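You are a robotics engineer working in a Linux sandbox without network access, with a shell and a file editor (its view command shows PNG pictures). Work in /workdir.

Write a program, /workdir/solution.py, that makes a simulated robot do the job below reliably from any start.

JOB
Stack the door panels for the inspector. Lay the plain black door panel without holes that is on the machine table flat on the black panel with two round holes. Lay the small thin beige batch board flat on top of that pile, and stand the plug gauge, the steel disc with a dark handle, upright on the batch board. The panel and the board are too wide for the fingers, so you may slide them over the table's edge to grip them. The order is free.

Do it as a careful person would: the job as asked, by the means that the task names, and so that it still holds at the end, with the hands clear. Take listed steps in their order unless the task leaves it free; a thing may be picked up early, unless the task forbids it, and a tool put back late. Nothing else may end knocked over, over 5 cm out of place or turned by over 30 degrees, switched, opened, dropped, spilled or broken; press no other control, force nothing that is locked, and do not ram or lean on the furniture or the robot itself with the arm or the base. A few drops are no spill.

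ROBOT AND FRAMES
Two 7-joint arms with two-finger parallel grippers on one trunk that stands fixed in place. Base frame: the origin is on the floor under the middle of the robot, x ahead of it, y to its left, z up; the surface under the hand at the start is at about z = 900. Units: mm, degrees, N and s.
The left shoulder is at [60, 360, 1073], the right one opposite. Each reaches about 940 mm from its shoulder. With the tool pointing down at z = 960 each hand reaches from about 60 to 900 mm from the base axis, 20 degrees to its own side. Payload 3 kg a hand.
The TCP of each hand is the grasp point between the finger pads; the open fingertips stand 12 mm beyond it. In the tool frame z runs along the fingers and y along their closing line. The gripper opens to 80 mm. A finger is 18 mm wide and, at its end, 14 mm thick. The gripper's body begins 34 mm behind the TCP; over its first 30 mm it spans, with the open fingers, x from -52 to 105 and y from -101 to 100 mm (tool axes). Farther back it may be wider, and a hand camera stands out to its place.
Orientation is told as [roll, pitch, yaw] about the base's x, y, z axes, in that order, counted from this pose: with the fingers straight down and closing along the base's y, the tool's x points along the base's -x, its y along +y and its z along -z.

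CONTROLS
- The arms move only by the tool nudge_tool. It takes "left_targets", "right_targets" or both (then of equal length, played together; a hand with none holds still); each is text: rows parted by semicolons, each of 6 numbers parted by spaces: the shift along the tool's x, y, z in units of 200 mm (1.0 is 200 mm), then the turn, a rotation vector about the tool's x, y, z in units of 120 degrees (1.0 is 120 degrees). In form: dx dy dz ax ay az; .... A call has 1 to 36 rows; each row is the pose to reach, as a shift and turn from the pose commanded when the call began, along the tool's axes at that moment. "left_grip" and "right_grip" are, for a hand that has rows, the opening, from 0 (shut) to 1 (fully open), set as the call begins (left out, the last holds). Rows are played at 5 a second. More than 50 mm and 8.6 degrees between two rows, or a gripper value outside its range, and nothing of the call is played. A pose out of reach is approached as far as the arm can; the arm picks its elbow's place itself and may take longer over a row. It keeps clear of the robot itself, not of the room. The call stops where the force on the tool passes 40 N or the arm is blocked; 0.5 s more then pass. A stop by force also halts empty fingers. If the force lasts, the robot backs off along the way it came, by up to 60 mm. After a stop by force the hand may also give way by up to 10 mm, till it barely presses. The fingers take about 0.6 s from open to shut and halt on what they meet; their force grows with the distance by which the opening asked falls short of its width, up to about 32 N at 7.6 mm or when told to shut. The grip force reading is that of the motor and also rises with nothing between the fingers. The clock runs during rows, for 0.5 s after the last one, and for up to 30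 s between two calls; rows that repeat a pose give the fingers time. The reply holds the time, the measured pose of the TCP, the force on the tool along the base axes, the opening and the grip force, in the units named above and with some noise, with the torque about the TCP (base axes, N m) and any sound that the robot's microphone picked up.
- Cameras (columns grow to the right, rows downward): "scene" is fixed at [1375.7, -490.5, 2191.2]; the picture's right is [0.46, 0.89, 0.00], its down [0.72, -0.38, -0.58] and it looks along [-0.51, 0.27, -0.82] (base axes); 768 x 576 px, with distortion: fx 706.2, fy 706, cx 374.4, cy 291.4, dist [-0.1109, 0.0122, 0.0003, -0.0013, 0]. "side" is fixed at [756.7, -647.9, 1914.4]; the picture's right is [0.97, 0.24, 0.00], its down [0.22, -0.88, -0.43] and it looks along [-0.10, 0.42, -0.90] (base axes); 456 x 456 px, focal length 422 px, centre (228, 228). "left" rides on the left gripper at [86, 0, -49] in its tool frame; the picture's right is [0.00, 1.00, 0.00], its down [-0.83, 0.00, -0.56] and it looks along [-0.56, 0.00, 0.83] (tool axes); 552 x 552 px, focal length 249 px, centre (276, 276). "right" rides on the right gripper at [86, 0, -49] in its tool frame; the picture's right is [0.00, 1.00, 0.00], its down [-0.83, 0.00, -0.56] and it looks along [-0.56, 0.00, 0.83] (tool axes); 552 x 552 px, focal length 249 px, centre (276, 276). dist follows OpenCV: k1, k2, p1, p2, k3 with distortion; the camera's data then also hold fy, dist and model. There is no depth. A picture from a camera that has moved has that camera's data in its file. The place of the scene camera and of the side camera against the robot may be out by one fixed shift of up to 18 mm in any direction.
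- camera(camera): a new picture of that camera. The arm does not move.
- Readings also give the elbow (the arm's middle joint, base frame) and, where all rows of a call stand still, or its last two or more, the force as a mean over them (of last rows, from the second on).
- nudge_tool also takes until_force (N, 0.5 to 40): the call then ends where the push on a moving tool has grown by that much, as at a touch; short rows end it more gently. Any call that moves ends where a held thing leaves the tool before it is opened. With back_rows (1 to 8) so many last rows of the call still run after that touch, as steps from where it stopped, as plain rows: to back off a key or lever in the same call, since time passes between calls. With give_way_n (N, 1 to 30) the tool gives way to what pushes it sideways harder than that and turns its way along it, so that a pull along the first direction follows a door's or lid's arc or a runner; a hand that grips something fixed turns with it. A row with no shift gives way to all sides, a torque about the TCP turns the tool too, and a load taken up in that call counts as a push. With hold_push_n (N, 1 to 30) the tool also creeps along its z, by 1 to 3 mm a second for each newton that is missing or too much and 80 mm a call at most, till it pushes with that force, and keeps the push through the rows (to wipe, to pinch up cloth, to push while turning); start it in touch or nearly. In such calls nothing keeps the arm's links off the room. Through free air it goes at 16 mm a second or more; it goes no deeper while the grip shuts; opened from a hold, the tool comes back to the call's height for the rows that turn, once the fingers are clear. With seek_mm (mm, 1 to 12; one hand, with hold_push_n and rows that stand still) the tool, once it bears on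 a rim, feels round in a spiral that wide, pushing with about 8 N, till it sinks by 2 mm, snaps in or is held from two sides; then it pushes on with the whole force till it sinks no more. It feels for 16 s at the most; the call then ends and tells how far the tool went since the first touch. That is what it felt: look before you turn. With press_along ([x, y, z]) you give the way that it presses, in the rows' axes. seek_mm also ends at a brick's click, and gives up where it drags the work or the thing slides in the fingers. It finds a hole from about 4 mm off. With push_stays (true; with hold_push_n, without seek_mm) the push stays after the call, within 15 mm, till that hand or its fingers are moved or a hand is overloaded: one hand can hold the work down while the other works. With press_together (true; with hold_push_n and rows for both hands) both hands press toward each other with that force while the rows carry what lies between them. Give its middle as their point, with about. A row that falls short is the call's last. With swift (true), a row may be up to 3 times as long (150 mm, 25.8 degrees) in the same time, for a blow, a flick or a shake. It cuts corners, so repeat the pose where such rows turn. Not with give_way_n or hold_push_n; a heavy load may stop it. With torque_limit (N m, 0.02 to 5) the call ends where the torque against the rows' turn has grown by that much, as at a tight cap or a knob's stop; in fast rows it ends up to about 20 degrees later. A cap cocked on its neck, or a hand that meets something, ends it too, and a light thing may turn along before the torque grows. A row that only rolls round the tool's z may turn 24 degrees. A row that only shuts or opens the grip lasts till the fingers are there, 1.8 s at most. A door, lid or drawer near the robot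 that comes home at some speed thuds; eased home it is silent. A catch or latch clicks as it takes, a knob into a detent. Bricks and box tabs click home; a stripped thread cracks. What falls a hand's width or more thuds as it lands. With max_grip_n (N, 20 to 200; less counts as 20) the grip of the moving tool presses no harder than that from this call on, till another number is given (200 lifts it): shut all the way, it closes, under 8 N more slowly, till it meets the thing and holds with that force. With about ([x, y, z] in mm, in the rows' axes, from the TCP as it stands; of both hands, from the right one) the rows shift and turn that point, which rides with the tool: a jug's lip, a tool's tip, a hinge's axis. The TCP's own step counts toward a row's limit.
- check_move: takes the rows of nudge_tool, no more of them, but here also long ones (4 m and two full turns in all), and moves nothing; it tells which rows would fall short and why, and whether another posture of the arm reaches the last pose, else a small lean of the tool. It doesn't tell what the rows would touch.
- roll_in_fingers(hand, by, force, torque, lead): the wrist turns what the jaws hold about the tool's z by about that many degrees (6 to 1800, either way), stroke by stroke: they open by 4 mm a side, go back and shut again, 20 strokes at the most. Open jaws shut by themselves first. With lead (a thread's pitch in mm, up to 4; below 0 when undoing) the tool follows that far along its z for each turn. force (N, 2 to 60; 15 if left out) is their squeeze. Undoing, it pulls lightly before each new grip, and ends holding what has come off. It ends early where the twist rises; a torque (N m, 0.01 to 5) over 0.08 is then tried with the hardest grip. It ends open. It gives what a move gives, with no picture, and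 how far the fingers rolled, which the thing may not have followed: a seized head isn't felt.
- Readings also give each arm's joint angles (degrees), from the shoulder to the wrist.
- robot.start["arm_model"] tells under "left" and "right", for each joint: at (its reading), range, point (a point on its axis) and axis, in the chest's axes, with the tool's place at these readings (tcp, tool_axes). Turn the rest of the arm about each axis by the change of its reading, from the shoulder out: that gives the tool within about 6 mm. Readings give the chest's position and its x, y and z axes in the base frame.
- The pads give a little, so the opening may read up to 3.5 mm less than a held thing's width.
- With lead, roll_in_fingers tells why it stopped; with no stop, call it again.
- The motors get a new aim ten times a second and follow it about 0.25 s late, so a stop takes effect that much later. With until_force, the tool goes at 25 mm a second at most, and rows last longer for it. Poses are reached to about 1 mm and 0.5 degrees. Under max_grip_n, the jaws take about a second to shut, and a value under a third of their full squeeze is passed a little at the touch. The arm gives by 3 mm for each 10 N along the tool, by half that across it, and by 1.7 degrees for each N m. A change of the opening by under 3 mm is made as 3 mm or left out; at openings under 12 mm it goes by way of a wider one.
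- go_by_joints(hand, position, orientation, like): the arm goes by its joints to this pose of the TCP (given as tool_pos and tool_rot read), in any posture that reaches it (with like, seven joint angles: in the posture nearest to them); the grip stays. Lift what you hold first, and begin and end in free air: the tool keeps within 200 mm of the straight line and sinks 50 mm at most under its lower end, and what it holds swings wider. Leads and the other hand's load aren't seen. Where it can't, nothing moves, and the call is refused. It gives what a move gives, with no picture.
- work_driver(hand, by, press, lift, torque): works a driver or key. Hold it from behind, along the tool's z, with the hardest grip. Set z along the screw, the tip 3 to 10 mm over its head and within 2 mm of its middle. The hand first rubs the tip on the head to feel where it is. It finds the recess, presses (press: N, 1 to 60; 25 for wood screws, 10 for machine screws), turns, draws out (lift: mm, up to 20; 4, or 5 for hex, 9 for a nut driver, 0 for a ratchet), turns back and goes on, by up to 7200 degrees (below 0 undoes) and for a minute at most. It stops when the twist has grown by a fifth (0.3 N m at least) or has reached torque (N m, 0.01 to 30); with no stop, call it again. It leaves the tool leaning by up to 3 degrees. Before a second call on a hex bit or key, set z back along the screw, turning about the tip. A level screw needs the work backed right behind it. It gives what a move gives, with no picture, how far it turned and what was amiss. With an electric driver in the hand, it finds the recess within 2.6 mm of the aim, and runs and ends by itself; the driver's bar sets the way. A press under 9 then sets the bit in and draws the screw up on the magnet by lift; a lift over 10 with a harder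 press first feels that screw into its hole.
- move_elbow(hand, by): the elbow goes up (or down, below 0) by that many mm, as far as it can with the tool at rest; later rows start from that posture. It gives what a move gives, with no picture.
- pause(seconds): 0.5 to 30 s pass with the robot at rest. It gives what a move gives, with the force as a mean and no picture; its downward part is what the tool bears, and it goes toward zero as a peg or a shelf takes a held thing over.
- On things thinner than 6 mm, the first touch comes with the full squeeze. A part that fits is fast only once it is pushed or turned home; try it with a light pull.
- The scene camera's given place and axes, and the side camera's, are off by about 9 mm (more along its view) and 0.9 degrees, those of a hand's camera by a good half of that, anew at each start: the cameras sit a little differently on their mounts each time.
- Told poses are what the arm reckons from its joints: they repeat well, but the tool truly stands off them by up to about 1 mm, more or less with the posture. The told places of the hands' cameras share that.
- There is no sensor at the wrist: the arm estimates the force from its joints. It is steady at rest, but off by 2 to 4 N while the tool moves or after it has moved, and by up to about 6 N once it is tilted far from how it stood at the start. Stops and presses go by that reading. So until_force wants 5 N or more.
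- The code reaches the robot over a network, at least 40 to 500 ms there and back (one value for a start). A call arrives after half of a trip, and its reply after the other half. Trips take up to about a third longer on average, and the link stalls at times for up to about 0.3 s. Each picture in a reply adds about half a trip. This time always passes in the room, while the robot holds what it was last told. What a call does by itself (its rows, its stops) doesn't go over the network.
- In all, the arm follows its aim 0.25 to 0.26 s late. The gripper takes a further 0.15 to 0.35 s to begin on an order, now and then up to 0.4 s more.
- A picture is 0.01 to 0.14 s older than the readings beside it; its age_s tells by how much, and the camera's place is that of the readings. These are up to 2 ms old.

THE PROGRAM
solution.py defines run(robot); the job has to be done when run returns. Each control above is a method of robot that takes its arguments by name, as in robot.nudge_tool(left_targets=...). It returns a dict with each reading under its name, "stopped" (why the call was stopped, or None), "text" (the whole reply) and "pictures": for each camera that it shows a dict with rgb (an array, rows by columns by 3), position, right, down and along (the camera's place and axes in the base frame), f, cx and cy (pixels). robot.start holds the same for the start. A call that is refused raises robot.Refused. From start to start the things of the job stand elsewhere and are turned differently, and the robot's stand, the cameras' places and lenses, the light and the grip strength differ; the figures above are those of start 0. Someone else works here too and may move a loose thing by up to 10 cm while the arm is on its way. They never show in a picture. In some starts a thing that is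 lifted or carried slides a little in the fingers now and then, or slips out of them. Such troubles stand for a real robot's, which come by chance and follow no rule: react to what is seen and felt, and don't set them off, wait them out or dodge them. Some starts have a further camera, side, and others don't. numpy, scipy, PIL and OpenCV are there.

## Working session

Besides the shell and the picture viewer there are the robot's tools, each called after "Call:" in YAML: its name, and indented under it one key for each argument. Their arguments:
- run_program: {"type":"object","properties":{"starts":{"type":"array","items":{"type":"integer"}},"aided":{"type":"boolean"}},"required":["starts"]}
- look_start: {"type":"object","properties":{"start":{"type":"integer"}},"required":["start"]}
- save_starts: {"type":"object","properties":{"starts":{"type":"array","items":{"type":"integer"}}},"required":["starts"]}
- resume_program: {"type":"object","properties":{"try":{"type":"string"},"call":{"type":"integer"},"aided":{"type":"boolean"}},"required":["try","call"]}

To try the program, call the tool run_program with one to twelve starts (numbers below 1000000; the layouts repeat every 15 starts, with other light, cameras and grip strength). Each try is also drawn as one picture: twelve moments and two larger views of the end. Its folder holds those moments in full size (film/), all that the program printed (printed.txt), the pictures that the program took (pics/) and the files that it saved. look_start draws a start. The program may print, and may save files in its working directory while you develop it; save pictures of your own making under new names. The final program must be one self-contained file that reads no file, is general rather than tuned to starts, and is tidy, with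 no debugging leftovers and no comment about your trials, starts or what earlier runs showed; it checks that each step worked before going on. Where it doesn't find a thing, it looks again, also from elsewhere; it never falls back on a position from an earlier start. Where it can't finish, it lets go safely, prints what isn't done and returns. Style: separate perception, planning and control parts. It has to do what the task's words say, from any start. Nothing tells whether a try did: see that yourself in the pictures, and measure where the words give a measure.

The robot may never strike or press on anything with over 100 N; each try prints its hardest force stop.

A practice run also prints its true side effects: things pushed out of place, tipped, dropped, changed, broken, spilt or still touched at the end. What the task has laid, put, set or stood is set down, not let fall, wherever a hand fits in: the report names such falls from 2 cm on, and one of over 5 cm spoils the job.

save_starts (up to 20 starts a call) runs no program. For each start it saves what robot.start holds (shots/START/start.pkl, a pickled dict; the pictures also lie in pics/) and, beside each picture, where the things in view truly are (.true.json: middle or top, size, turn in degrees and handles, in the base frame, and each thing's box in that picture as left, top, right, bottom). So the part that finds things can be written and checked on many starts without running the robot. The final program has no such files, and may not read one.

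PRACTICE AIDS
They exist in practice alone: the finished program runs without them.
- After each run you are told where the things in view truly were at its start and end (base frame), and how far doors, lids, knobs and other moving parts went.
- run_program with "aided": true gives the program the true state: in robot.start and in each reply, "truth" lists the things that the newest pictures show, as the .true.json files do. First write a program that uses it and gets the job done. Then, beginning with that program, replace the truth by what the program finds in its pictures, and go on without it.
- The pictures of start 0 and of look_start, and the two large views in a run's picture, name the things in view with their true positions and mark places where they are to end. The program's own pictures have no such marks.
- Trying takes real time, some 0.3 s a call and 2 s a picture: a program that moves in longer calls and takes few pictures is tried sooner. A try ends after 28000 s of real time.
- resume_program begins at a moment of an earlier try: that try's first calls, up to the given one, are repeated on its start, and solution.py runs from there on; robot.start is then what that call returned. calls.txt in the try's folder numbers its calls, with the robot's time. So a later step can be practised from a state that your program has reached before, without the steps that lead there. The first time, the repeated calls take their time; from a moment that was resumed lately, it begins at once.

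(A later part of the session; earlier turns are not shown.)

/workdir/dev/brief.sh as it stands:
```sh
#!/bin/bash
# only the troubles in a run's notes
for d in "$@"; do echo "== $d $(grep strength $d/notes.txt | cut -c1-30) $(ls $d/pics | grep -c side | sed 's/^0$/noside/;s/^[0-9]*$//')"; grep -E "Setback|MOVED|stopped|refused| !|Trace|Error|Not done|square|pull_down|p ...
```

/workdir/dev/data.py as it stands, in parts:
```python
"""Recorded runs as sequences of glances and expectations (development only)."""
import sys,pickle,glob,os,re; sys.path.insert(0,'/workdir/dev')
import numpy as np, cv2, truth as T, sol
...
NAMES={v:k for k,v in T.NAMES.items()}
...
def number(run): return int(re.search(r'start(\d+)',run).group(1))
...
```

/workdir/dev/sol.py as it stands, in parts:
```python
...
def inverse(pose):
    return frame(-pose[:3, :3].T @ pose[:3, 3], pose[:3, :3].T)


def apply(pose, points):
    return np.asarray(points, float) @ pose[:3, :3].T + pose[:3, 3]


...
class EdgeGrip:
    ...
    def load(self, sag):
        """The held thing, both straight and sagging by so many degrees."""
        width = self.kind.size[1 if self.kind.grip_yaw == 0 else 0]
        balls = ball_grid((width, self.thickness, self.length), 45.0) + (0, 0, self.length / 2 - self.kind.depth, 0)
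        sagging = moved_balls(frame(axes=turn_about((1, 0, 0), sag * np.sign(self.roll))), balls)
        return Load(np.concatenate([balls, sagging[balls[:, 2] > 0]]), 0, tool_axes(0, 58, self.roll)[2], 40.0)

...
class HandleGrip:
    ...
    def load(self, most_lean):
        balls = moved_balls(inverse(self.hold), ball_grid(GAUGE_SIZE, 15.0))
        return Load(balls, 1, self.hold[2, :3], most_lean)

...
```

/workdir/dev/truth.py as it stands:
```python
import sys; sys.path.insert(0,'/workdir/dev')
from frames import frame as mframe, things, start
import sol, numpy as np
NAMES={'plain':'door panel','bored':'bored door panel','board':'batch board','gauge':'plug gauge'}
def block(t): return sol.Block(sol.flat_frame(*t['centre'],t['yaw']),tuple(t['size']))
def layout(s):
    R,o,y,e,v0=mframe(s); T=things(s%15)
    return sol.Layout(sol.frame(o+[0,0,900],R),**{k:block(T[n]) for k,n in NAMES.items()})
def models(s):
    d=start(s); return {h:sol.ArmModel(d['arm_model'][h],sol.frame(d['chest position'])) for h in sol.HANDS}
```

Call:
run_program:
  starts: [201,202,203,204,205,206,207,208,209,210,211,212]
  aided: true

```text
start 201: the program ran to its end; ended at 501 s after 256 calls; force stops 0; side effects: none; picture: runs/032_start201/film.png
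truly, at the start (base frame, mm): door panel middle [536.0, 515.0, 909.0], turned -154.0 degrees; bored door panel middle [601.0, -175.0, 909.0], turned 0.0 degrees; batch board middle [471.0, -496.0, 903.0], turned 25.0 degrees; plug gauge middle [771.0, 6.0, 938.0], turned 70.0 degrees; bore button middle [954.0, 45.0, 1085.0], slid to -0.0 (shut 0.0, open 5.0); motor start button middle [954.0, -30.0, 1085.0], slid to -0.0 (shut 0.0, open 5.0); counter reset button middle [954.0, -100.0, 1175.0], slid to -0.0 (shut 0.0, open 5.0); second boring head middle [544.0, 459.0, 1290.0], slid to -0.0 (shut 0.0, open 192.0); second cup bit middle [546.0, 459.0, 1102.0], turned to 0.0 degrees (shut 0.0, open 360.0); hinge arm middle [697.0, -679.0, 940.0], turned to -0.0 degrees (shut 0.0, open 100.0); motor stop button middle [954.0, -100.0, 1085.0], slid to -0.0 (shut 0.0, open 5.0); emergency stop button middle [933.0, -370.0, 1090.0], slid to 0.0 (shut 0.0, open 12.0); mains switch middle [950.0, -365.0, 1175.0], turned to 90.0 degrees (shut 0.0, open 90.0); air valve lever middle [937.0, -491.0, 1120.0], turned to 90.0 degrees (shut 0.0, open 90.0)
truly, at the end (base frame, mm): door panel middle [601.0, -174.0, 927.0], turned 180.0 degrees; bored door panel middle [601.0, -177.0, 909.0], turned 0.0 degrees; batch board middle [599.0, -173.0, 936.0], turned 0.0 degrees; plug gauge middle [600.0, -173.0, 977.0], turned 50.0 degrees
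truly, parts that move: bore button slides from 0 (shut) to 5 (open) mm: -0 at the start, -0 to -0 on the way, -0 at the end; motor start button slides from 0 (shut) to 5 (open) mm: -0 at the start, -0 to -0 on the way, -0 at the end; counter reset button slides from 0 (shut) to 5 (open) mm: -0 at the start, -0 to -0 on the way, -0 at the end; second boring head slides from 0 (shut) to 192 (open) mm: -0 at the start, -0 to -0 on the way, -0 at the end; second cup bit turns from 0 (shut) to 360 (open) degrees: 0 at the start, 0 to 0 on the way, 0 at the end; hinge arm turns from 0 (shut) to 100 (open) degrees: -0 at the start, -0 to -0 on the way, -0 at the end; motor stop button slides from 0 (shut) to 5 (open) mm: -0 at the start, -0 to -0 on the way, -0 at the end; emergency stop button slides from 0 (shut) to 12 (open) mm: 0 at the start, 0 to 0 on the way, 0 at the end
END calls 274 real 681 steps 18 setbacks 1 Done: the pile is stacked and the hands are clear.

start 202: the program ran to its end; ended at 397 s after 235 calls; force stops 2, the hardest at 40 N; side effects: none; picture: runs/032_start202/film.png
truly, at the start (base frame, mm): door panel middle [827.0, -116.0, 909.0], turned -166.0 degrees; bored door panel middle [465.0, -590.0, 909.0], turned -141.0 degrees; batch board middle [188.0, -706.0, 903.0], turned 155.0 degrees; plug gauge middle [665.0, -417.0, 938.0], turned -20.0 degrees
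truly, at the end (base frame, mm): door panel middle [465.0, -589.0, 927.0], turned -142.0 degrees; bored door panel middle [465.0, -591.0, 909.0], turned -141.0 degrees; batch board middle [447.0, -608.0, 936.0], turned -145.0 degrees; plug gauge middle [446.0, -608.0, 977.0], turned -59.0 degrees
truly, parts that move: counter reset button slides from 0 (shut) to 5 (open) mm: -0 at the start, -0 to -0 on the way, -0 at the end; motor stop button slides from 0 (shut) to 5 (open) mm: -0 at the start, -0 to -0 on the way, -0 at the end; motor start button slides from 0 (shut) to 5 (open) mm: -0 at the start, -0 to -0 on the way, -0 at the end; first head switch turns from 0 (shut) to 90 (open) degrees: 90 at the start, 90 to 90 on the way, 90 at the end; bore button slides from 0 (shut) to 5 (open) mm: -0 at the start, -0 to -0 on the way, -0 at the end; second head switch turns from 0 (shut) to 90 (open) degrees: 90 at the start, 90 to 90 on the way, 90 at the end; drill head switch turns from 0 (shut) to 90 (open) degrees: 0 at the start, 0 to 0 on the way, 0 at the end; second cup bit turns from 0 (shut) to 360 (open) degrees: 0 at the start, 0 to 0 on the way, 0 at the end
END calls 256 real 595 steps 20 setbacks 2 Done: the pile is stacked and the hands are clear.

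start 203: the program ran to its end; ended at 425 s after 209 calls; force stops 0; side effects: none; picture: runs/032_start203/film.png
truly, at the start (base frame, mm): door panel middle [791.0, -180.0, 909.0], turned -82.0 degrees; bored door panel middle [337.0, -605.0, 909.0], turned 47.0 degrees; batch board middle [51.0, -817.0, 903.0], turned -168.0 degrees; plug gauge middle [702.0, -505.0, 938.0], turned 165.0 degrees; second cup bit middle [746.0, -238.0, 1102.0], turned to 0.0 degrees (shut 0.0, open 360.0); second boring head middle [745.0, -237.0, 1290.0], slid to -0.0 (shut 0.0, open 192.0); second depth wheel middle [713.0, -205.0, 1398.0], turned to 180.0 degrees (shut 0.0, open 180.0); counter reset button middle [639.0, -922.0, 1175.0], slid to -0.0 (shut 0.0, open 5.0); motor start button middle [689.0, -872.0, 1085.0], slid to -0.0 (shut 0.0, open 5.0)
truly, at the end (base frame, mm): door panel middle [336.0, -605.0, 927.0], turned 47.0 degrees; bored door panel middle [336.0, -604.0, 909.0], turned 47.0 degrees; batch board middle [329.0, -595.0, 938.0], turned -142.0 degrees; plug gauge middle [329.0, -594.0, 979.0], turned -75.0 degrees
truly, parts that move: second cup bit turns from 0 (shut) to 360 (open) degrees: 0 at the start, 0 to 0 on the way, 0 at the end; second boring head slides from 0 (shut) to 192 (open) mm: -0 at the start, -0 to -0 on the way, -0 at the end; second depth wheel turns from 0 (shut) to 180 (open) degrees: 180 at the start, 180 to 180 on the way, 180 at the end; counter reset button slides from 0 (shut) to 5 (open) mm: -0 at the start, -0 to -0 on the way, -0 at the end; motor start button slides from 0 (shut) to 5 (open) mm: -0 at the start, -0 to -0 on the way, -0 at the end; first boring head slides from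 0 (shut) to 192 (open) mm: -0 at the start, -0 to -0 on the way, -0 at the end; first cup bit turns from 0 (shut) to 360 (open) degrees: 0 at the start, 0 to 0 on the way, 0 at the end; first head switch turns from 0 (shut) to 90 (open) degrees: 90 at the start, 90 to 90 on the way, 90 at the end
END calls 227 real 634 steps 17 setbacks 1 Done: the pile is stacked and the hands are clear.

start 204: the program ran to its end; ended at 419 s after 210 calls; force stops 0; side effects: none; picture: runs/032_start204/film.png
truly, at the start (base frame, mm): door panel middle [569.0, 236.0, 909.0], turned -115.0 degrees; bored door panel middle [579.0, -190.0, 909.0], turned -96.0 degrees; batch board middle [522.0, -554.0, 903.0], turned 40.0 degrees; plug gauge middle [820.0, -275.0, 938.0], turned -150.0 degrees; second cup bit middle [596.0, 309.0, 1102.0], turned to 0.0 degrees (shut 0.0, open 360.0); second boring head middle [594.0, 309.0, 1290.0], slid to -0.0 (shut 0.0, open 192.0)
truly, at the end (base frame, mm): door panel middle [572.0, -189.0, 927.0], turned -96.0 degrees; bored door panel middle [579.0, -190.0, 909.0], turned -96.0 degrees; batch board middle [574.0, -188.0, 936.0], turned 84.0 degrees; plug gauge middle [575.0, -188.0, 977.0], turned -110.0 degrees
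truly, parts that move: second cup bit turns from 0 (shut) to 360 (open) degrees: 0 at the start, 0 to 0 on the way, 0 at the end; second boring head slides from 0 (shut) to 192 (open) mm: -0 at the start, -0 to -0 on the way, -0 at the end; second depth wheel turns from 0 (shut) to 180 (open) degrees: 180 at the start, 180 to 180 on the way, 180 at the end; first boring head slides from 0 (shut) to 192 (open) mm: -0 at the start, -0 to -0 on the way, -0 at the end; first cup bit turns from 0 (shut) to 360 (open) degrees: 0 at the start, 0 to 0 on the way, 0 at the end; hinge arm turns from 0 (shut) to 100 (open) degrees: -0 at the start, -0 to -0 on the way, -0 at the end; hinge arm turns from 0 (shut) to 100 (open) degrees: -0 at the start, -0 to -0 on the way, -0 at the end; second head switch turns from 0 (shut) to 90 (open) degrees: 90 at the start, 90 to 90 on the way, 90 at the end
END calls 226 real 605 steps 17 setbacks 1 Done: the pile is stacked and the hands are clear.

start 205: the program ran to its end; ended at 394 s after 189 calls; force stops 0; side effects: none; picture: runs/032_start205/film.png
truly, at the start (base frame, mm): door panel middle [609.0, 604.0, 909.0], turned -88.0 degrees; bored door panel middle [605.0, -56.0, 909.0], turned -50.0 degrees; batch board middle [507.0, -390.0, 903.0], turned 25.0 degrees; plug gauge middle [870.0, 188.0, 938.0], turned -5.0 degrees; second cup bit middle [596.0, 609.0, 1102.0], turned to 0.0 degrees (shut 0.0, open 360.0); second boring head middle [594.0, 609.0, 1290.0], slid to -0.0 (shut 0.0, open 192.0); bore button middle [1004.0, 195.0, 1085.0], slid to -0.0 (shut 0.0, open 5.0); motor start button middle [1004.0, 120.0, 1085.0], slid to -0.0 (shut 0.0, open 5.0); hinge arm middle [747.0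, -529.0, 940.0], turned to -0.0 degrees (shut 0.0, open 100.0); motor stop button middle [1004.0, 50.0, 1085.0], slid to -0.0 (shut 0.0, open 5.0)
truly, at the end (base frame, mm): door panel middle [618.0, -49.0, 927.0], turned 130.0 degrees; bored door panel middle [605.0, -56.0, 909.0], turned -50.0 degrees; batch board middle [618.0, -49.0, 936.0], turned -60.0 degrees; plug gauge middle [618.0, -48.0, 977.0], turned -5.0 degrees
truly, parts that move: second cup bit turns from 0 (shut) to 360 (open) degrees: 0 at the start, 0 to 0 on the way, 0 at the end; second boring head slides from 0 (shut) to 192 (open) mm: -0 at the start, -0 to -0 on the way, -0 at the end; bore button slides from 0 (shut) to 5 (open) mm: -0 at the start, -0 to -0 on the way, -0 at the end; motor start button slides from 0 (shut) to 5 (open) mm: -0 at the start, -0 to -0 on the way, -0 at the end; hinge arm turns from 0 (shut) to 100 (open) degrees: -0 at the start, -0 to -0 on the way, -0 at the end; motor stop button slides from 0 (shut) to 5 (open) mm: -0 at the start, -0 to -0 on the way, -0 at the end; first boring head slides from 0 (shut) to 192 (open) mm: -0 at the start, -0 to -0 on the way, -0 at the end; first cup bit turns from 0 (shut) to 360 (open) degrees: 0 at the start, 0 to 0 on the way, 0 at the end
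END calls 203 real 536 steps 13 setbacks 0 Done: the pile is stacked and the hands are clear.

start 206: the program ran to its end; ended at 500 s after 273 calls; force stops 1, the hardest at 40 N; side effects: none; picture: runs/032_start206/film.png
truly, at the start (base frame, mm): door panel middle [560.0, 481.0, 909.0], turned -99.0 degrees; bored door panel middle [645.0, -176.0, 909.0], turned 101.0 degrees; batch board middle [538.0, -471.0, 903.0], turned 23.0 degrees; plug gauge middle [642.0, 191.0, 938.0], turned -99.0 degrees; second cup bit middle [496.0, 409.0, 1102.0], turned to 0.0 degrees (shut 0.0, open 360.0); second boring head middle [494.0, 409.0, 1290.0], slid to -0.0 (shut 0.0, open 192.0)
truly, at the end (base frame, mm): door panel middle [640.0, -178.0, 927.0], turned -78.0 degrees; bored door panel middle [645.0, -176.0, 909.0], turned 101.0 degrees; batch board middle [639.0, -175.0, 936.0], turned 101.0 degrees; plug gauge middle [639.0, -174.0, 977.0], turned -147.0 degrees
truly, parts that move: second cup bit turns from 0 (shut) to 360 (open) degrees: 0 at the start, 0 to 0 on the way, 0 at the end; second boring head slides from 0 (shut) to 192 (open) mm: -0 at the start, -0 to -0 on the way, -0 at the end; second depth wheel turns from 0 (shut) to 180 (open) degrees: 180 at the start, 180 to 180 on the way, 180 at the end; first boring head slides from 0 (shut) to 192 (open) mm: -0 at the start, -0 to -0 on the way, -0 at the end; hinge arm turns from 0 (shut) to 100 (open) degrees: -0 at the start, -0 to -0 on the way, -0 at the end; hinge arm turns from 0 (shut) to 100 (open) degrees: -0 at the start, -0 to -0 on the way, -0 at the end; hinge arm turns from 0 (shut) to 100 (open) degrees: -0 at the start, -0 to -0 on the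 way, -0 at the end; hinge arm turns from 0 (shut) to 100 (open) degrees: -0 at the start, -0 to -0 on the way, -0 at the end
END calls 292 real 665 steps 18 setbacks 1 Done: the pile is stacked and the hands are clear.

start 207: the program ran to its end; ended at 439 s after 207 calls; force stops 0; side effects: none; picture: runs/032_start207/film.png
truly, at the start (base frame, mm): door panel middle [478.0, 446.0, 909.0], turned -58.0 degrees; bored door panel middle [443.0, 24.0, 909.0], turned 95.0 degrees; batch board middle [401.0, -260.0, 903.0], turned -8.0 degrees; plug gauge middle [864.0, -26.0, 938.0], turned 11.0 degrees; second cup bit middle [496.0, 509.0, 1102.0], turned to 0.0 degrees (shut 0.0, open 360.0); second boring head middle [494.0, 509.0, 1290.0], slid to -0.0 (shut 0.0, open 192.0); second depth wheel middle [450.0, 509.0, 1398.0], turned to 180.0 degrees (shut 0.0, open 180.0); emergency stop button middle [883.0, -320.0, 1090.0], slid to 0.0 (shut 0.0, open 12.0); mains switch middle [900.0, -315.0, 1175.0], turned to 90.0 degrees (shut 0.0, open 90.0); bore button middle [904.0, 95.0, 1085.0], slid to -0.0 (shut 0.0, open 5.0); drill head switch middle [899.0, -245.0, 1085.0], turned to 0.0 degrees (shut 0.0, open 90.0); second head switch middle [899.0, -185.0, 1085.0], turned to 90.0 degrees (shut 0.0, open 90.0); first head switch middle [899.0, -125.0, 1085.0], turned to 90.0 degrees (shut 0.0, open 90.0)
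truly, at the end (base frame, mm): door panel middle [456.0, 21.0, 927.0], turned 95.0 degrees; bored door panel middle [443.0, 24.0, 909.0], turned 95.0 degrees; batch board middle [453.0, 18.0, 936.0], turned 85.0 degrees; plug gauge middle [451.0, 17.0, 977.0], turned 150.0 degrees; first depth wheel middle [450.0, 753.0, 1398.0], turned to 180.0 degrees (shut 0.0, open 180.0); first boring head middle [494.0, 753.0, 1290.0], slid to -0.0 (shut 0.0, open 192.0)
truly, parts that move: second cup bit turns from 0 (shut) to 360 (open) degrees: 0 at the start, 0 to 0 on the way, 0 at the end; second boring head slides from 0 (shut) to 192 (open) mm: -0 at the start, -0 to -0 on the way, -0 at the end; second depth wheel turns from 0 (shut) to 180 (open) degrees: 180 at the start, 180 to 180 on the way, 180 at the end; emergency stop button slides from 0 (shut) to 12 (open) mm: 0 at the start, 0 to 0 on the way, 0 at the end; mains switch turns from 0 (shut) to 90 (open) degrees: 90 at the start, 90 to 90 on the way, 90 at the end; bore button slides from 0 (shut) to 5 (open) mm: -0 at the start, -0 to -0 on the way, -0 at the end; drill head switch turns from 0 (shut) to 90 (open) degrees: 0 at the start, 0 to 0 on the way, 0 at the end; second head switch turns from 0 (shut) to 90 (open) degrees: 90 at the start, 90 to 90 on the way, 90 at the end
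END calls 221 real 618 steps 13 setbacks 0 Done: the pile is stacked and the hands are clear.

start 208: the program ran to its end; ended at 364 s after 221 calls; force stops 0; side effects: none; picture: runs/032_start208/film.png
truly, at the start (base frame, mm): door panel middle [623.0, 341.0, 909.0], turned 129.0 degrees; bored door panel middle [647.0, -95.0, 909.0], turned 83.0 degrees; batch board middle [610.0, -415.0, 903.0], turned -125.0 degrees; plug gauge middle [905.0, -206.0, 938.0], turned 82.0 degrees; second cup bit middle [646.0, 359.0, 1102.0], turned to 0.0 degrees (shut 0.0, open 360.0); second boring head middle [644.0, 359.0, 1290.0], slid to -0.0 (shut 0.0, open 192.0); second depth wheel middle [600.0, 359.0, 1398.0], turned to 180.0 degrees (shut 0.0, open 180.0)
truly, at the end (base frame, mm): door panel middle [642.0, -93.0, 927.0], turned 83.0 degrees; bored door panel middle [647.0, -95.0, 909.0], turned 83.0 degrees; batch board middle [644.0, -92.0, 936.0], turned -107.0 degrees; plug gauge middle [644.0, -92.0, 977.0], turned 81.0 degrees
truly, parts that move: second cup bit turns from 0 (shut) to 360 (open) degrees: 0 at the start, 0 to 0 on the way, 0 at the end; second boring head slides from 0 (shut) to 192 (open) mm: -0 at the start, -0 to -0 on the way, -0 at the end; second depth wheel turns from 0 (shut) to 180 (open) degrees: 180 at the start, 180 to 180 on the way, 180 at the end; first boring head slides from 0 (shut) to 192 (open) mm: -0 at the start, -0 to -0 on the way, -0 at the end; first cup bit turns from 0 (shut) to 360 (open) degrees: 0 at the start, 0 to 0 on the way, 0 at the end; first depth wheel turns from 0 (shut) to 180 (open) degrees: 180 at the start, 180 to 180 on the way, 180 at the end; bore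 button slides from 0 (shut) to 5 (open) mm: -0 at the start, -0 to -0 on the way, -0 at the end; motor start button slides from 0 (shut) to 5 (open) mm: -0 at the start, -0 to -0 on the way, -0 at the end
END calls 237 real 529 steps 15 setbacks 1 Done: the pile is stacked and the hands are clear.

start 209: the program ran to its end; ended at 542 s after 254 calls; force stops 0; side effects: none; picture: runs/032_start209/film.png
truly, at the start (base frame, mm): door panel middle [476.0, 319.0, 909.0], turned -24.0 degrees; bored door panel middle [720.0, -277.0, 909.0], turned 179.0 degrees; batch board middle [413.0, -411.0, 903.0], turned 67.0 degrees; plug gauge middle [602.0, 8.0, 938.0], turned 39.0 degrees; bore button middle [904.0, -105.0, 1085.0], slid to -0.0 (shut 0.0, open 5.0); motor start button middle [904.0, -180.0, 1085.0], slid to -0.0 (shut 0.0, open 5.0); second boring head middle [494.0, 309.0, 1290.0], slid to -0.0 (shut 0.0, open 192.0); motor stop button middle [904.0, -250.0, 1085.0], slid to -0.0 (shut 0.0, open 5.0); counter reset button middle [904.0, -250.0, 1175.0], slid to -0.0 (shut 0.0, open 5.0); first head switch middle [899.0, -325.0, 1085.0], turned to 90.0 degrees (shut 0.0, open 90.0)
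truly, at the end (base frame, mm): door panel middle [725.0, -276.0, 927.0], turned -176.0 degrees; bored door panel middle [720.0, -277.0, 909.0], turned 179.0 degrees; batch board middle [728.0, -275.0, 936.0], turned 14.0 degrees; plug gauge middle [728.0, -276.0, 977.0], turned 39.0 degrees; first boring head middle [494.0, 553.0, 1290.0], slid to -0.0 (shut 0.0, open 192.0); first cup bit middle [496.0, 553.0, 1102.0], turned to 0.0 degrees (shut 0.0, open 360.0); second boring head middle [494.0, 309.0, 1290.0], slid to -0.0 (shut 0.0, open 192.0); second cup bit middle [496.0, 309.0, 1102.0], turned to 0.0 degrees (shut 0.0, open 360.0); wood chip middle [501.0, 673.0, 902.0], turned -60.0 degrees; wood chip middle [553.0, 677.0, 902.0], turned -70.0 degrees
truly, parts that move: bore button slides from 0 (shut) to 5 (open) mm: -0 at the start, -0 to -0 on the way, -0 at the end; motor start button slides from 0 (shut) to 5 (open) mm: -0 at the start, -0 to -0 on the way, -0 at the end; second boring head slides from 0 (shut) to 192 (open) mm: -0 at the start, -0 to -0 on the way, -0 at the end; motor stop button slides from 0 (shut) to 5 (open) mm: -0 at the start, -0 to -0 on the way, -0 at the end; counter reset button slides from 0 (shut) to 5 (open) mm: -0 at the start, -0 to -0 on the way, -0 at the end; first head switch turns from 0 (shut) to 90 (open) degrees: 90 at the start, 90 to 90 on the way, 90 at the end; first boring head slides from 0 (shut) to 192 (open) mm: -0 at the start, -0 to -0 on the way, -0 at the end; first cup bit turns from 0 (shut) to 360 (open) degrees: 0 at the start, 0 to 0 on the way, 0 at the end
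END calls 272 real 697 steps 18 setbacks 0 Done: the pile is stacked and the hands are clear.

start 210: the program ran to its end; ended at 417 s after 199 calls; force stops 0; side effects: none; picture: runs/032_start210/film.png
truly, at the start (base frame, mm): door panel middle [654.0, 456.0, 909.0], turned -112.0 degrees; bored door panel middle [662.0, -10.0, 909.0], turned 102.0 degrees; batch board middle [756.0, -522.0, 903.0], turned -113.0 degrees; plug gauge middle [852.0, -103.0, 938.0], turned -107.0 degrees; second cup bit middle [696.0, 359.0, 1102.0], turned to 0.0 degrees (shut 0.0, open 360.0); second boring head middle [694.0, 359.0, 1290.0], slid to -0.0 (shut 0.0, open 192.0); second depth wheel middle [650.0, 359.0, 1398.0], turned to 180.0 degrees (shut 0.0, open 180.0)
truly, at the end (base frame, mm): door panel middle [650.0, -9.0, 927.0], turned -78.0 degrees; bored door panel middle [662.0, -10.0, 909.0], turned 102.0 degrees; batch board middle [649.0, -8.0, 936.0], turned -77.0 degrees; plug gauge middle [648.0, -10.0, 977.0], turned -146.0 degrees
truly, parts that move: second cup bit turns from 0 (shut) to 360 (open) degrees: 0 at the start, 0 to 0 on the way, 0 at the end; second boring head slides from 0 (shut) to 192 (open) mm: -0 at the start, -0 to -0 on the way, -0 at the end; second depth wheel turns from 0 (shut) to 180 (open) degrees: 180 at the start, 180 to 180 on the way, 180 at the end; first cup bit turns from 0 (shut) to 360 (open) degrees: 0 at the start, 0 to 0 on the way, 0 at the end; first boring head slides from 0 (shut) to 192 (open) mm: -0 at the start, -0 to -0 on the way, -0 at the end; hinge arm turns from 0 (shut) to 100 (open) degrees: -0 at the start, -0 to -0 on the way, -0 at the end; hinge arm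 turns from 0 (shut) to 100 (open) degrees: -0 at the start, -0 to -0 on the way, -0 at the end; hinge arm turns from 0 (shut) to 100 (open) degrees: -0 at the start, -0 to -0 on the way, -0 at the end
END calls 213 real 569 steps 15 setbacks 0 Done: the pile is stacked and the hands are clear.

start 211: the program ran to its end; ended at 1048 s after 558 calls; force stops 5, the hardest at 40 N; side effects: door at stops tipped; door at stops on the floor; door at stops was dropped, not set down; door panel was let fall 96 cm into its place; picture: runs/032_start211/film.png
truly, at the start (base frame, mm): door panel middle [714.0, -177.0, 909.0], turned 116.0 degrees; bored door panel middle [351.0, -622.0, 909.0], turned 14.0 degrees; batch board middle [4.0, -779.0, 903.0], turned 175.0 degrees; plug gauge middle [557.0, -447.0, 938.0], turned 28.0 degrees; second cup bit middle [675.0, -238.0, 1102.0], turned to 0.0 degrees (shut 0.0, open 360.0); first cup bit middle [847.0, -65.0, 1102.0], turned to 0.0 degrees (shut 0.0, open 360.0); second boring head middle [674.0, -237.0, 1290.0], slid to -0.0 (shut 0.0, open 192.0); first boring head middle [846.0, -64.0, 1290.0], slid to -0.0 (shut 0.0, open 192.0); second depth wheel middle [642.0, -205.0, 1398.0], turned to 180.0 degrees (shut 0.0, open 180.0); wood chip middle [936.0, 16.0, 902.0], turned -105.0 degrees
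truly, at the end (base frame, mm): door panel middle [267.0, -96.0, 39.0], turned -114.0 degrees; bored door panel middle [351.0, -622.0, 909.0], turned 14.0 degrees; batch board middle [4.0, -779.0, 903.0], turned 175.0 degrees; plug gauge middle [557.0, -447.0, 938.0], turned 28.0 degrees
truly, parts that move: second cup bit turns from 0 (shut) to 360 (open) degrees: 0 at the start, 0 to 0 on the way, 0 at the end; first cup bit turns from 0 (shut) to 360 (open) degrees: 0 at the start, 0 to 0 on the way, 0 at the end; second boring head slides from 0 (shut) to 192 (open) mm: -0 at the start, -0 to -0 on the way, -0 at the end; first boring head slides from 0 (shut) to 192 (open) mm: -0 at the start, -0 to -0 on the way, -0 at the end; second depth wheel turns from 0 (shut) to 180 (open) degrees: 180 at the start, 180 to 180 on the way, 180 at the end; counter reset button slides from 0 (shut) to 5 (open) mm: -0 at the start, -0 to -0 on the way, -0 at the end; emergency stop button slides from 0 (shut) to 12 (open) mm: 0 at the start, 0 to 0 on the way, 0 at the end; mains switch turns from 0 (shut) to 90 (open) degrees: 90 at the start, 90 to 90 on the way, 90 at the end
END calls 572 real 1408 steps 62 setbacks 9 Not done: the plain panel is not seen on the bored panel; the batch board is not seen on the plain panel; the plug gauge is not seen on the batch board.

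start 212: the program ran to its end; ended at 634 s after 311 calls; force stops 3, the hardest at 40 N; side effects: none; picture: runs/032_start212/film.png
truly, at the start (base frame, mm): door panel middle [266.0, 658.0, 909.0], turned 57.0 degrees; bored door panel middle [562.0, 377.0, 909.0], turned 133.0 degrees; batch board middle [887.0, 117.0, 903.0], turned 89.0 degrees; plug gauge middle [774.0, 687.0, 938.0], turned -2.0 degrees; second cup bit middle [203.0, 710.0, 1102.0], turned to 0.0 degrees (shut 0.0, open 360.0); second boring head middle [202.0, 709.0, 1290.0], slid to -0.0 (shut 0.0, open 192.0); second depth wheel middle [170.0, 678.0, 1398.0], turned to 180.0 degrees (shut 0.0, open 180.0); bore button middle [784.0, 706.0, 1085.0], slid to -0.0 (shut 0.0, open 5.0); motor start button middle [837.0, 653.0, 1085.0], slid to -0.0 (shut 0.0, open 5.0)
truly, at the end (base frame, mm): door panel middle [563.0, 378.0, 927.0], turned 134.0 degrees; bored door panel middle [562.0, 377.0, 909.0], turned 133.0 degrees; batch board middle [582.0, 362.0, 936.0], turned 132.0 degrees; plug gauge middle [583.0, 364.0, 977.0], turned -122.0 degrees; first boring head middle [29.0, 882.0, 1290.0], slid to -0.0 (shut 0.0, open 192.0); first cup bit middle [30.0, 883.0, 1102.0], turned to 0.0 degrees (shut 0.0, open 360.0); second depth wheel middle [170.0, 678.0, 1398.0], turned to 180.0 degrees (shut 0.0, open 180.0); second boring head middle [202.0, 709.0, 1290.0], slid to -0.0 (shut 0.0, open 192.0); second cup bit middle [203.0, 710.0, 1102.0], turned to 0.0 degrees (shut 0.0, open 360.0)
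truly, parts that move: second cup bit turns from 0 (shut) to 360 (open) degrees: 0 at the start, 0 to 0 on the way, 0 at the end; second boring head slides from 0 (shut) to 192 (open) mm: -0 at the start, -0 to -0 on the way, -0 at the end; second depth wheel turns from 0 (shut) to 180 (open) degrees: 180 at the start, 180 to 180 on the way, 180 at the end; bore button slides from 0 (shut) to 5 (open) mm: -0 at the start, -0 to -0 on the way, -0 at the end; motor start button slides from 0 (shut) to 5 (open) mm: -0 at the start, -0 to -0 on the way, -0 at the end; first boring head slides from 0 (shut) to 192 (open) mm: -0 at the start, -0 to -0 on the way, -0 at the end; first cup bit turns from 0 (shut) to 360 (open) degrees: 0 at the start, 0 to 0 on the way, 0 at the end; emergency stop button slides from 0 (shut) to 12 (open) mm: 0 at the start, 0 to 0 on the way, 0 at the end
END calls 337 real 945 steps 29 setbacks 2 Done: the pile is stacked and the hands are clear.
```

```bash
cd /workdir
head -60 runs/032_start211/notes.txt | cut -c1-190
```

```text
   machine [ 583. -124.  -45.] 3336 None
   [0] see RL: bored+ [348, -622, 909, 14] err -3,0,0 0.2 | plain* [713, -177, 909, 116] err -1,0,0 -0.2 | board+ [2, -777, 903, -5] err -2,2,0 -0.3 | gauge* [555, -447, 938, 0] err -2,0,0 0
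STEP prepare  0.0
strength [27.5, 29.6]
STEP look_for ('bored',) 46.7
   [26] see R: bored* [351, -622, 909, 14] err -0,0,0 0.2 | board* [4, -777, 903, -5] err -0,2,0 -0.1
STEP fetch_flat ('plain',) 53.3
  stroke left pinches 16 steps; cost 65 cl 41 from thing [155.   0.  19.]
   [45] stopped in row 10 (left hand): force at 40 N 
   [47] stopped in row 2 (left hand): force at 40 N 
   [52] stopped in row 12 (left hand): force at 40 N 
  slid 0.8 [0. 0. 0.] 45.0 [1.3, -0.8, 1.2]
STEP look_for ('plain',) 123.1
   [61] see L: plain* [658, -169, 909, 151] err -0,-2,0 -0.1
STEP fetch_flat ('plain',) 127.9
  stroke left pinches 12 steps; cost 41 cl 37 from thing [ 50. -88.  19.]
   [73] stopped in row 9 (left hand): force at 40 N 
   [74] stopped in row 7 (left hand): force at 40 N 
  slid 1.1 [ 0.4 -0.8  0.1] 49.4 [1.5, 0.5, 0.8]
STEP look_for ('plain',) 176.4
   [86] see L: plain* [503, -267, 909, -150] err -0,-1,0 0.0
STEP fetch_flat ('plain',) 182.7
  transfer right {'roll': -90, 'tilt': 50} 40 24 0.0
held 18.0 37.9 [-1.2, 0.9, -1.6]
lifted 18.0 38.0 [-0.7, 0.5, -11.3]
   [110] stopped in row 9 (right hand): the held thing left the tool; the commanded pose is now the measured one
Setback: the held thing has slipped out of the fingers.
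   [111] heard: thud
   [113] see : plain- [481, -287, 909, 0] err 205,-198,869 -57.0
STEP look_for ('plain',) 241.3
STEP look_for ('plain',) 247.4
   [124] see R: plain+ [977, -434, 909, 46] err 702,-345,869 -10.8
STEP look_for ('plain',) 260.5
STEP look_for ('plain',) 273.8
   [145] see R: plain+ [263, -413, 909, 14] err -8,-317,869 -44.2
STEP look_for ('plain',) 297.1
STEP look_for ('plain',) 313.9
STEP look_for ('plain',) 326.7
STEP fetch_flat ('plain',) 334.1
  stroke right leans 6 steps; cost 120 cl 24 from thing [30. 29. 32.]
Setback: the fingers find nothing to press on.
   [182] see : plain+ [262, -413, 909, 14] err -9,-317,869 -44.1
STEP look_for ('plain',) 368.2
STEP look_for ('plain',) 373.4
STEP look_for ('plain',) 385.1
STEP fetch_flat ('plain',) 396.4
  stroke right leans 10 steps; cost 163 cl 25 from thing [30. 29. 32.]
Setback: the fingers find nothing to press on.
   [219] see : plain+ [262, -415, 909, 14] err -8,-319,869 -44.8
STEP look_for ('plain',) 439.0
STEP look_for ('plain',) 443.6
STEP look_for ('plain',) 455.9
STEP fetch_flat ('plain',) 466.2
  stroke right pinches 5 steps; cost 176 cl 27 from thing [155.  -0.  19.]
Setback: the fingers find nothing to press on.
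   [256] see : plain- [262, -415, 909, 15] err -6,-315,870 -44.4
STEP look_for ('plain',) 510.7
STEP look_for ('plain',) 516.0
STEP look_for ('plain',) 530.3
STEP look_for ('plain',) 540.6
```

View /workdir/runs/032_start211/film.png

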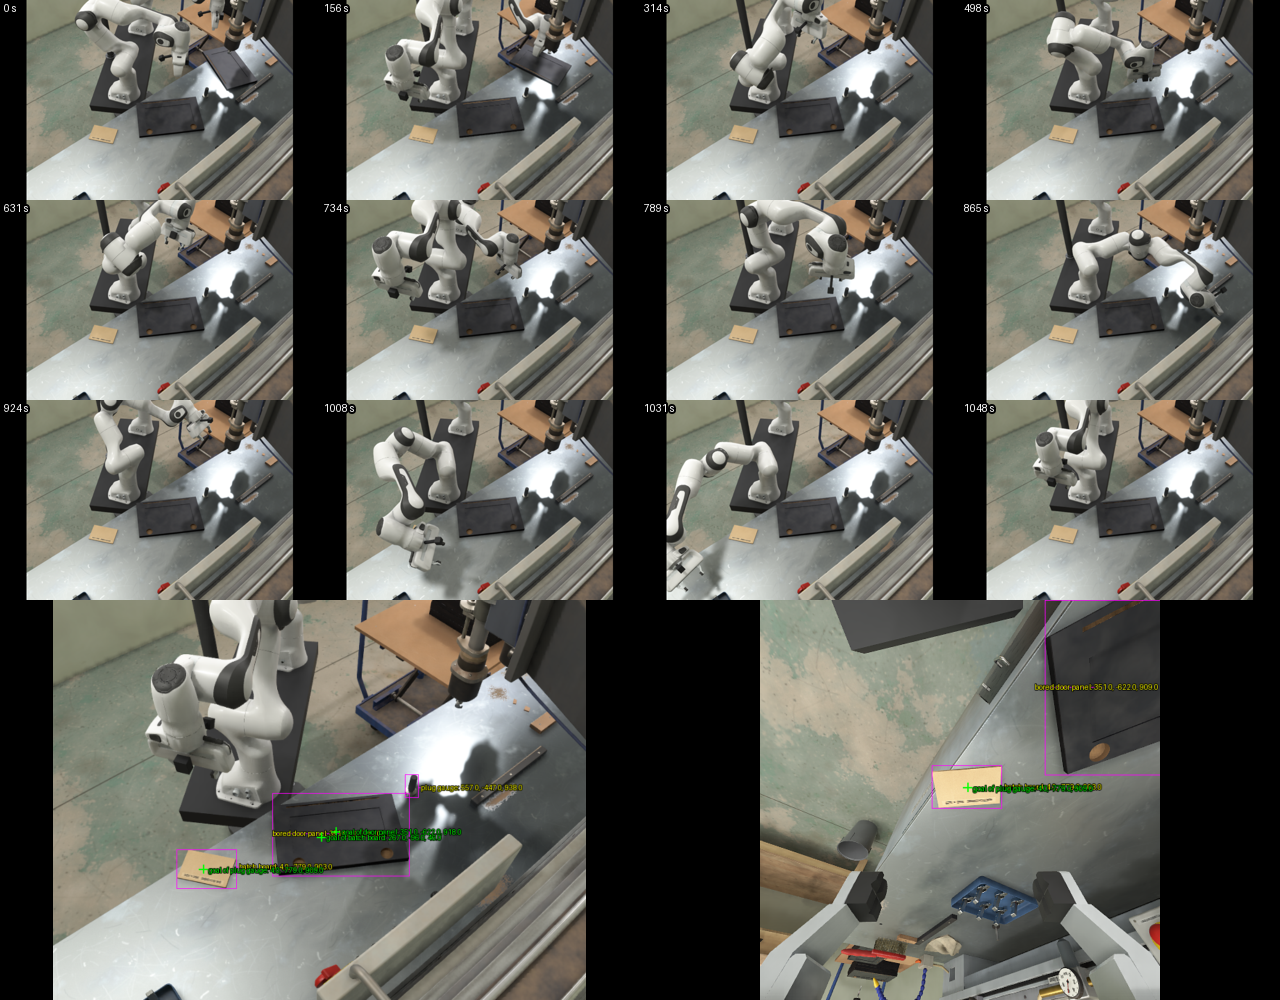

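```bash
cd /workdir && cat dev/logview.py | head -20; python3 dev/logview.py runs/032_start211 103 112 "door panel" 2>&1 | cut -c1-230; W=130 dev/brief.sh runs/032_start20* runs/032_start210 runs/032_start212 | grep -v "stopped in row.*force"
```

```text
import sys,pickle,numpy as np
log=pickle.load(open(sys.argv[1]+'/log.pkl','rb')); a,b=int(sys.argv[2]),int(sys.argv[3]); n=-1
want=sys.argv[4] if len(sys.argv)>4 else None
for name,args,rep in log:
    if name=='expect':
        if a<=n<b: print('   expect',args)
        continue
    n+=1
    if not a<=n<=b: continue
    if rep is None: print(n,name,'REFUSED'); continue
    h=args.get('hand') or ('left' if 'left_targets' in args else 'right' if 'right_targets' in args else None)
    tr=[(t['centre'],t['yaw'],t['tilt']) for t in rep.get('truth',[]) if t['name']==want]
    if h is None: print(n,name,args,*tr); continue
    rows=args.get(h+'_targets','').count(';')+1
    print(n,name[:5],h[0],rows if name[0]=='n' else np.round(args.get('like',0)).astype(int).tolist(),'t',rep['time_s'],'p',rep[h+'_tool_pos'],'r',np.round(rep[h+'_tool_rot']).astype(int).tolist(),'F',np.round(rep[h+'_force']).astype(int).tolist(),'w',rep[h+'_width'],*(tr if want else ['q',np.round(rep[h+'_joint angles']).astype(int).tolist()]),(rep['stopped'] or '')[:25])
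103 nudge r 1 t 221.9 p [432.2, -143.8, 908.9] r [-90, 0, 30] F [0, 1, 1] w 79.6 ([503.0, -266.0, 909.0], -150.0, 0) 
104 camera {'camera': 'scene'} ([503.0, -266.0, 909.0], -150.0, 0)
105 camera {'camera': 'right'} ([503.0, -266.0, 909.0], -150.0, 0)
106 camera {'camera': 'side'} ([503.0, -266.0, 909.0], -150.0, 0)
   expect plain
107 nudge r 14 t 227.3 p [465.6, -201.5, 909.0] r [-90, 0, 30] F [-2, 3, -1] w 79.6 ([505.0, -270.0, 909.0], -150.0, 0) 
108 nudge r 7 t 230.3 p [465.4, -202.0, 909.3] r [-90, 0, 30] F [-1, 1, -2] w 18.0 ([505.0, -270.0, 909.0], -150.0, 0) 
109 nudge r 28 t 236.7 p [502.3, -266.9, 1098.2] r [-40, 0, 30] F [-1, 0, -11] w 18.0 ([528.0, -311.0, 1038.0], -150.0, 50) 
   expect plain
110 nudge r 23 t 239.1 p [454.9, -252.7, 1141.7] r [-37, 0, 37] F [1, 0, -2] w 0.0 ([373.0, -166.0, 619.0], -135.0, 145) stopped in row 9 (right h
   expect plain
111 nudge r 3 t 241.3 p [454.8, -252.6, 1141.6] r [-37, 0, 37] F [1, 0, -2] w 80.0 ([276.0, -89.0, 40.0], -123.0, 166) 
112 camera {'camera': 'scene'} ([276.0, -89.0, 40.0], -123.0, 166)
== runs/032_start201 strength [23.9, 23.4] 
Setback: the right arm has not come into the planned posture.
STEP square ('plain',) 277.1
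== runs/032_start202 strength [22.0, 17.3] 
STEP square ('plain',) 172.6
   [147] stopped in row 11 (right hand): the held thing left the tool; the commanded pose is now the measured one
Setback: the held thing has slipped out of the fingers.
   [191] stopped in row 18 (right hand): the held thing left the tool; the commanded pose is now the measured one
Setback: the held thing has slipped out of the fingers.
== runs/032_start203 strength [24.0, 23.9] 
STEP square ('plain',) 247.3
   [170] stopped (right hand): the held thing left the tool; the commanded pose is now the measured one
Setback: the held thing has slipped out of the fingers.
== runs/032_start204 strength [26.4, 31.8] 
   [95] MOVED board [522.0, -554.0, 903.0] -> [548.0, -605.0, 903.0] 40.0 40.0 0
   [96] MOVED board [548.0, -605.0, 903.0] -> [557.0, -623.0, 903.0] 40.0 40.0 0
Setback: the batch board is not where it was taken to be.
== runs/032_start205 strength [21.1, 21.3] 
== runs/032_start206 strength [28.5, 26.7] 
   [211] stopped in row 8 (left hand): the held thing left the tool; the commanded pose is now the measured one
Setback: the held thing has slipped out of the fingers.
== runs/032_start207 strength [23.7, 23.5] 
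== runs/032_start208 strength [22.9, 23.7] 
   [34] stopped in row 4 (left hand): the held thing left the tool; the commanded pose is now the measured one
   [111] MOVED board [610.0, -415.0, 903.0] -> [627.0, -471.0, 903.0] -125.0 -126.0 0
   [112] MOVED board [627.0, -471.0, 903.0] -> [636.0, -501.0, 903.0] -126.0 -126.0 0
Setback: the batch board is not where it was taken to be.
== runs/032_start209 strength [21.3, 20.1] 
STEP square ('plain',) 319.6
== runs/032_start210 strength [26.1, 26.5] 
== runs/032_start212 strength [25.5, 25.4] 
STEP square ('plain',) 396.9
   [193] stopped in row 7 (left hand): the held thing left the tool; the commanded pose is now the measured one
STEP square ('plain',) 430.9
   [220] MOVED board [887.0, 117.0, 903.0] -> [834.0, 93.0, 903.0] 89.0 90.0 0
   [221] MOVED board [834.0, 93.0, 903.0] -> [830.0, 91.0, 903.0] 90.0 90.0 0
   [222] MOVED board [830.0, 91.0, 903.0] -> [800.0, 77.0, 903.0] 90.0 90.0 0
Setback: the batch board is not where it was taken to be.
   [261] stopped in row 29 (left hand): the held thing left the tool; the commanded pose is now the measured one
Setback: the held thing has slipped out of the fingers.
```

```bash
cd /workdir && cat > dev/slips.py <<'EOF'
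"""Lists carries of the given runs: where things slipped and where they landed (machine frame)."""
import sys,pickle,glob,numpy as np; sys.path.insert(0,'/workdir/dev')
import truth as T; from sol import *
from data import number,NAMES
for r in sys.argv[1:]:
    log=pickle.load(open(r+'/log.pkl','rb')); M=inverse(T.layout(number(r)).machine); held=None; rows=[]; n=-1; prev=None
    L=[e for e in log]
    for i,(name,args,rep) in enumerate(L):
        if name=='expect':
            if rep is None: held=args; t0=prev['time_s']
            else: held=None
            continue
        n+=1
        if rep is None: continue
        if held and 'left the tool' in str(rep.get('stopped')):
            h=args.get('hand') or ('left' if 'left_targets' in args else 'right')
            def tr(rep): 
                c=[t for t in rep['truth'] if t['name']==T.NAMES[held]]
                return c and (np.round(apply(M,c[0]['centre'])).astype(int).tolist(),c[0]['tilt'])
            later=[e[2] for e in L[i+1:i+5] if e[0]!='expect' and e[2]][-1]
            print(r[5:],n,held,name[:5],'dt %.1f'%(rep['time_s']-t0),'before',tr(prev),'tcp moved',np.round(M[:3,:3]@(np.subtract(rep[h+'_tool_pos'],prev[h+'_tool_pos']))).astype(int).tolist(),'tcp z %.0f'%(rep[h+'_tool_pos'][2]-900),'landed',tr(later))
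        prev=rep
EOF
python3 dev/slips.py runs/02[4-9]_* runs/032_* 2>&1 | cut -c1-200; python3 - <<'EOF'
import pickle
log=pickle.load(open('/workdir/runs/032_start211/log.pkl','rb'))
c=[e for e in log if e[0]!='expect'][110]
print(c[1]['right_targets'][:700])
EOF
```

```text
Traceback (most recent call last):
  File "/workdir/dev/slips.py", line 10, in <module>
    if rep is None: held=args; t0=prev['time_s']
                                  ~~~~^^^^^^^^^^
KeyError: 'time_s'
-0.02678 0.00236 -0.03876 -0.01919 -0.00695 -0.00835; -0.05340 0.00384 -0.07707 -0.03591 -0.01516 -0.01952; 0.00664 -0.00381 -0.10564 -0.04155 -0.01604 -0.02089; 0.04242 0.02043 -0.14727 -0.04183 -0.02173 -0.02834; 0.09670 0.06001 -0.20947 -0.03590 -0.01452 -0.01852; 0.11968 -0.00092 -0.23331 -0.02221 -0.03049 -0.03791; 0.11694 0.01830 -0.30231 -0.01743 -0.04905 -0.06051; 0.15430 0.00859 -0.29508 -0.02257 -0.04039 -0.04973; 0.20561 -0.00887 -0.26346 -0.03126 -0.02245 -0.02780; 0.25918 -0.02460 -0.21970 -0.03940 -0.00455 -0.00574; 0.31997 -0.03874 -0.13003 -0.04572 0.01301 0.01729; 0.36896 -0.06194 -0.09348 -0.05088 0.03029 0.04087; 0.41384 -0.08795 -0.07648 -0.05553 0.04756 0.06450; 0.44531 
```

```bash
cd /workdir && sed -i "s/        prev=rep/        prev={**(prev or {}),**rep}/" dev/slips.py && python3 dev/slips.py runs/02[4-9]_* runs/032_* 2>&1 | cut -c1-200
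```

```text
024_start14 243 gauge nudge dt 2.3 before ([260, -319, 80], 0) tcp moved [66, -116, 15] tcp z 111 landed ([310, -401, 38], 0)
025_start8 165 board nudge dt 3.9 before ([54, -939, 101], 50) tcp moved [62, 73, 12] tcp z 157 landed ([69, -898, 3], 0)
025_start8 242 gauge nudge dt 5.2 before ([303, -220, 80], 0) tcp moved [-4, -112, 1] tcp z 97 landed ([306, -305, 38], 0)
027_start11 224 board nudge dt 2.0 before ([54, -1086, 102], 50) tcp moved [112, 76, 19] tcp z 165 landed ([106, -994, 3], 0)
027_start8 240 board nudge dt 19.1 before ([131, -596, 138], 80) tcp moved [3, 31, 0] tcp z 193 landed ([139, -520, 38], 1)
Traceback (most recent call last):
  File "/workdir/dev/slips.py", line 6, in <module>
    log=pickle.load(open(r+'/log.pkl','rb')); M=inverse(T.layout(number(r)).machine); held=None; rows=[]; n=-1; prev=None
                    ~~~~^^^^^^^^^^^^^^^^^^^
FileNotFoundError: [Errno 2] No such file or directory: 'runs/028_start11/log.pkl'
```

```bash
cd /workdir && python3 dev/slips.py runs/029_* runs/032_* 2>&1 | cut -c1-200; grep -h "slipped" runs/02[4-7]*/notes.txt | wc -l; grep -l "slipped" runs/02[4-7]*/notes.txt
```

```text
029_start107 257 gauge nudge dt 1.6 before ([510, -425, 71], 0) tcp moved [-65, -44, 25] tcp z 112 landed ([455, -514, 15], 96)
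032_start202 147 board nudge dt 2.8 before ([58, -944, 99], 50) tcp moved [140, 186, 26] tcp z 172 landed ([147, -802, 3], 0)
032_start202 191 board nudge dt 4.3 before ([48, -833, 101], 50) tcp moved [178, 333, 34] tcp z 179 landed ([196, -523, 36], 0)
032_start203 170 board go_by dt 8.6 before ([119, -592, 155], 51) tcp moved [5, 58, -22] tcp z 179 landed ([103, -547, 38], 2)
032_start206 211 gauge nudge dt 2.2 before ([280, -218, 77], 0) tcp moved [38, -166, 22] tcp z 115 landed ([314, -343, 38], 0)
032_start211 110 plain nudge dt 2.4 before ([93, -156, 138], 50) tcp moved [-44, -23, 44] tcp z 242 landed ([-242, -177, -860], 166)
032_start212 261 board nudge dt 6.1 before ([52, -873, 95], 40) tcp moved [158, 328, 32] tcp z 163 landed ([168, -515, 36], 0)
8
runs/024_start12/notes.txt
runs/024_start14/notes.txt
runs/025_start11/notes.txt
runs/025_start8/notes.txt
runs/027_start11/notes.txt
runs/027_start8/notes.txt
```

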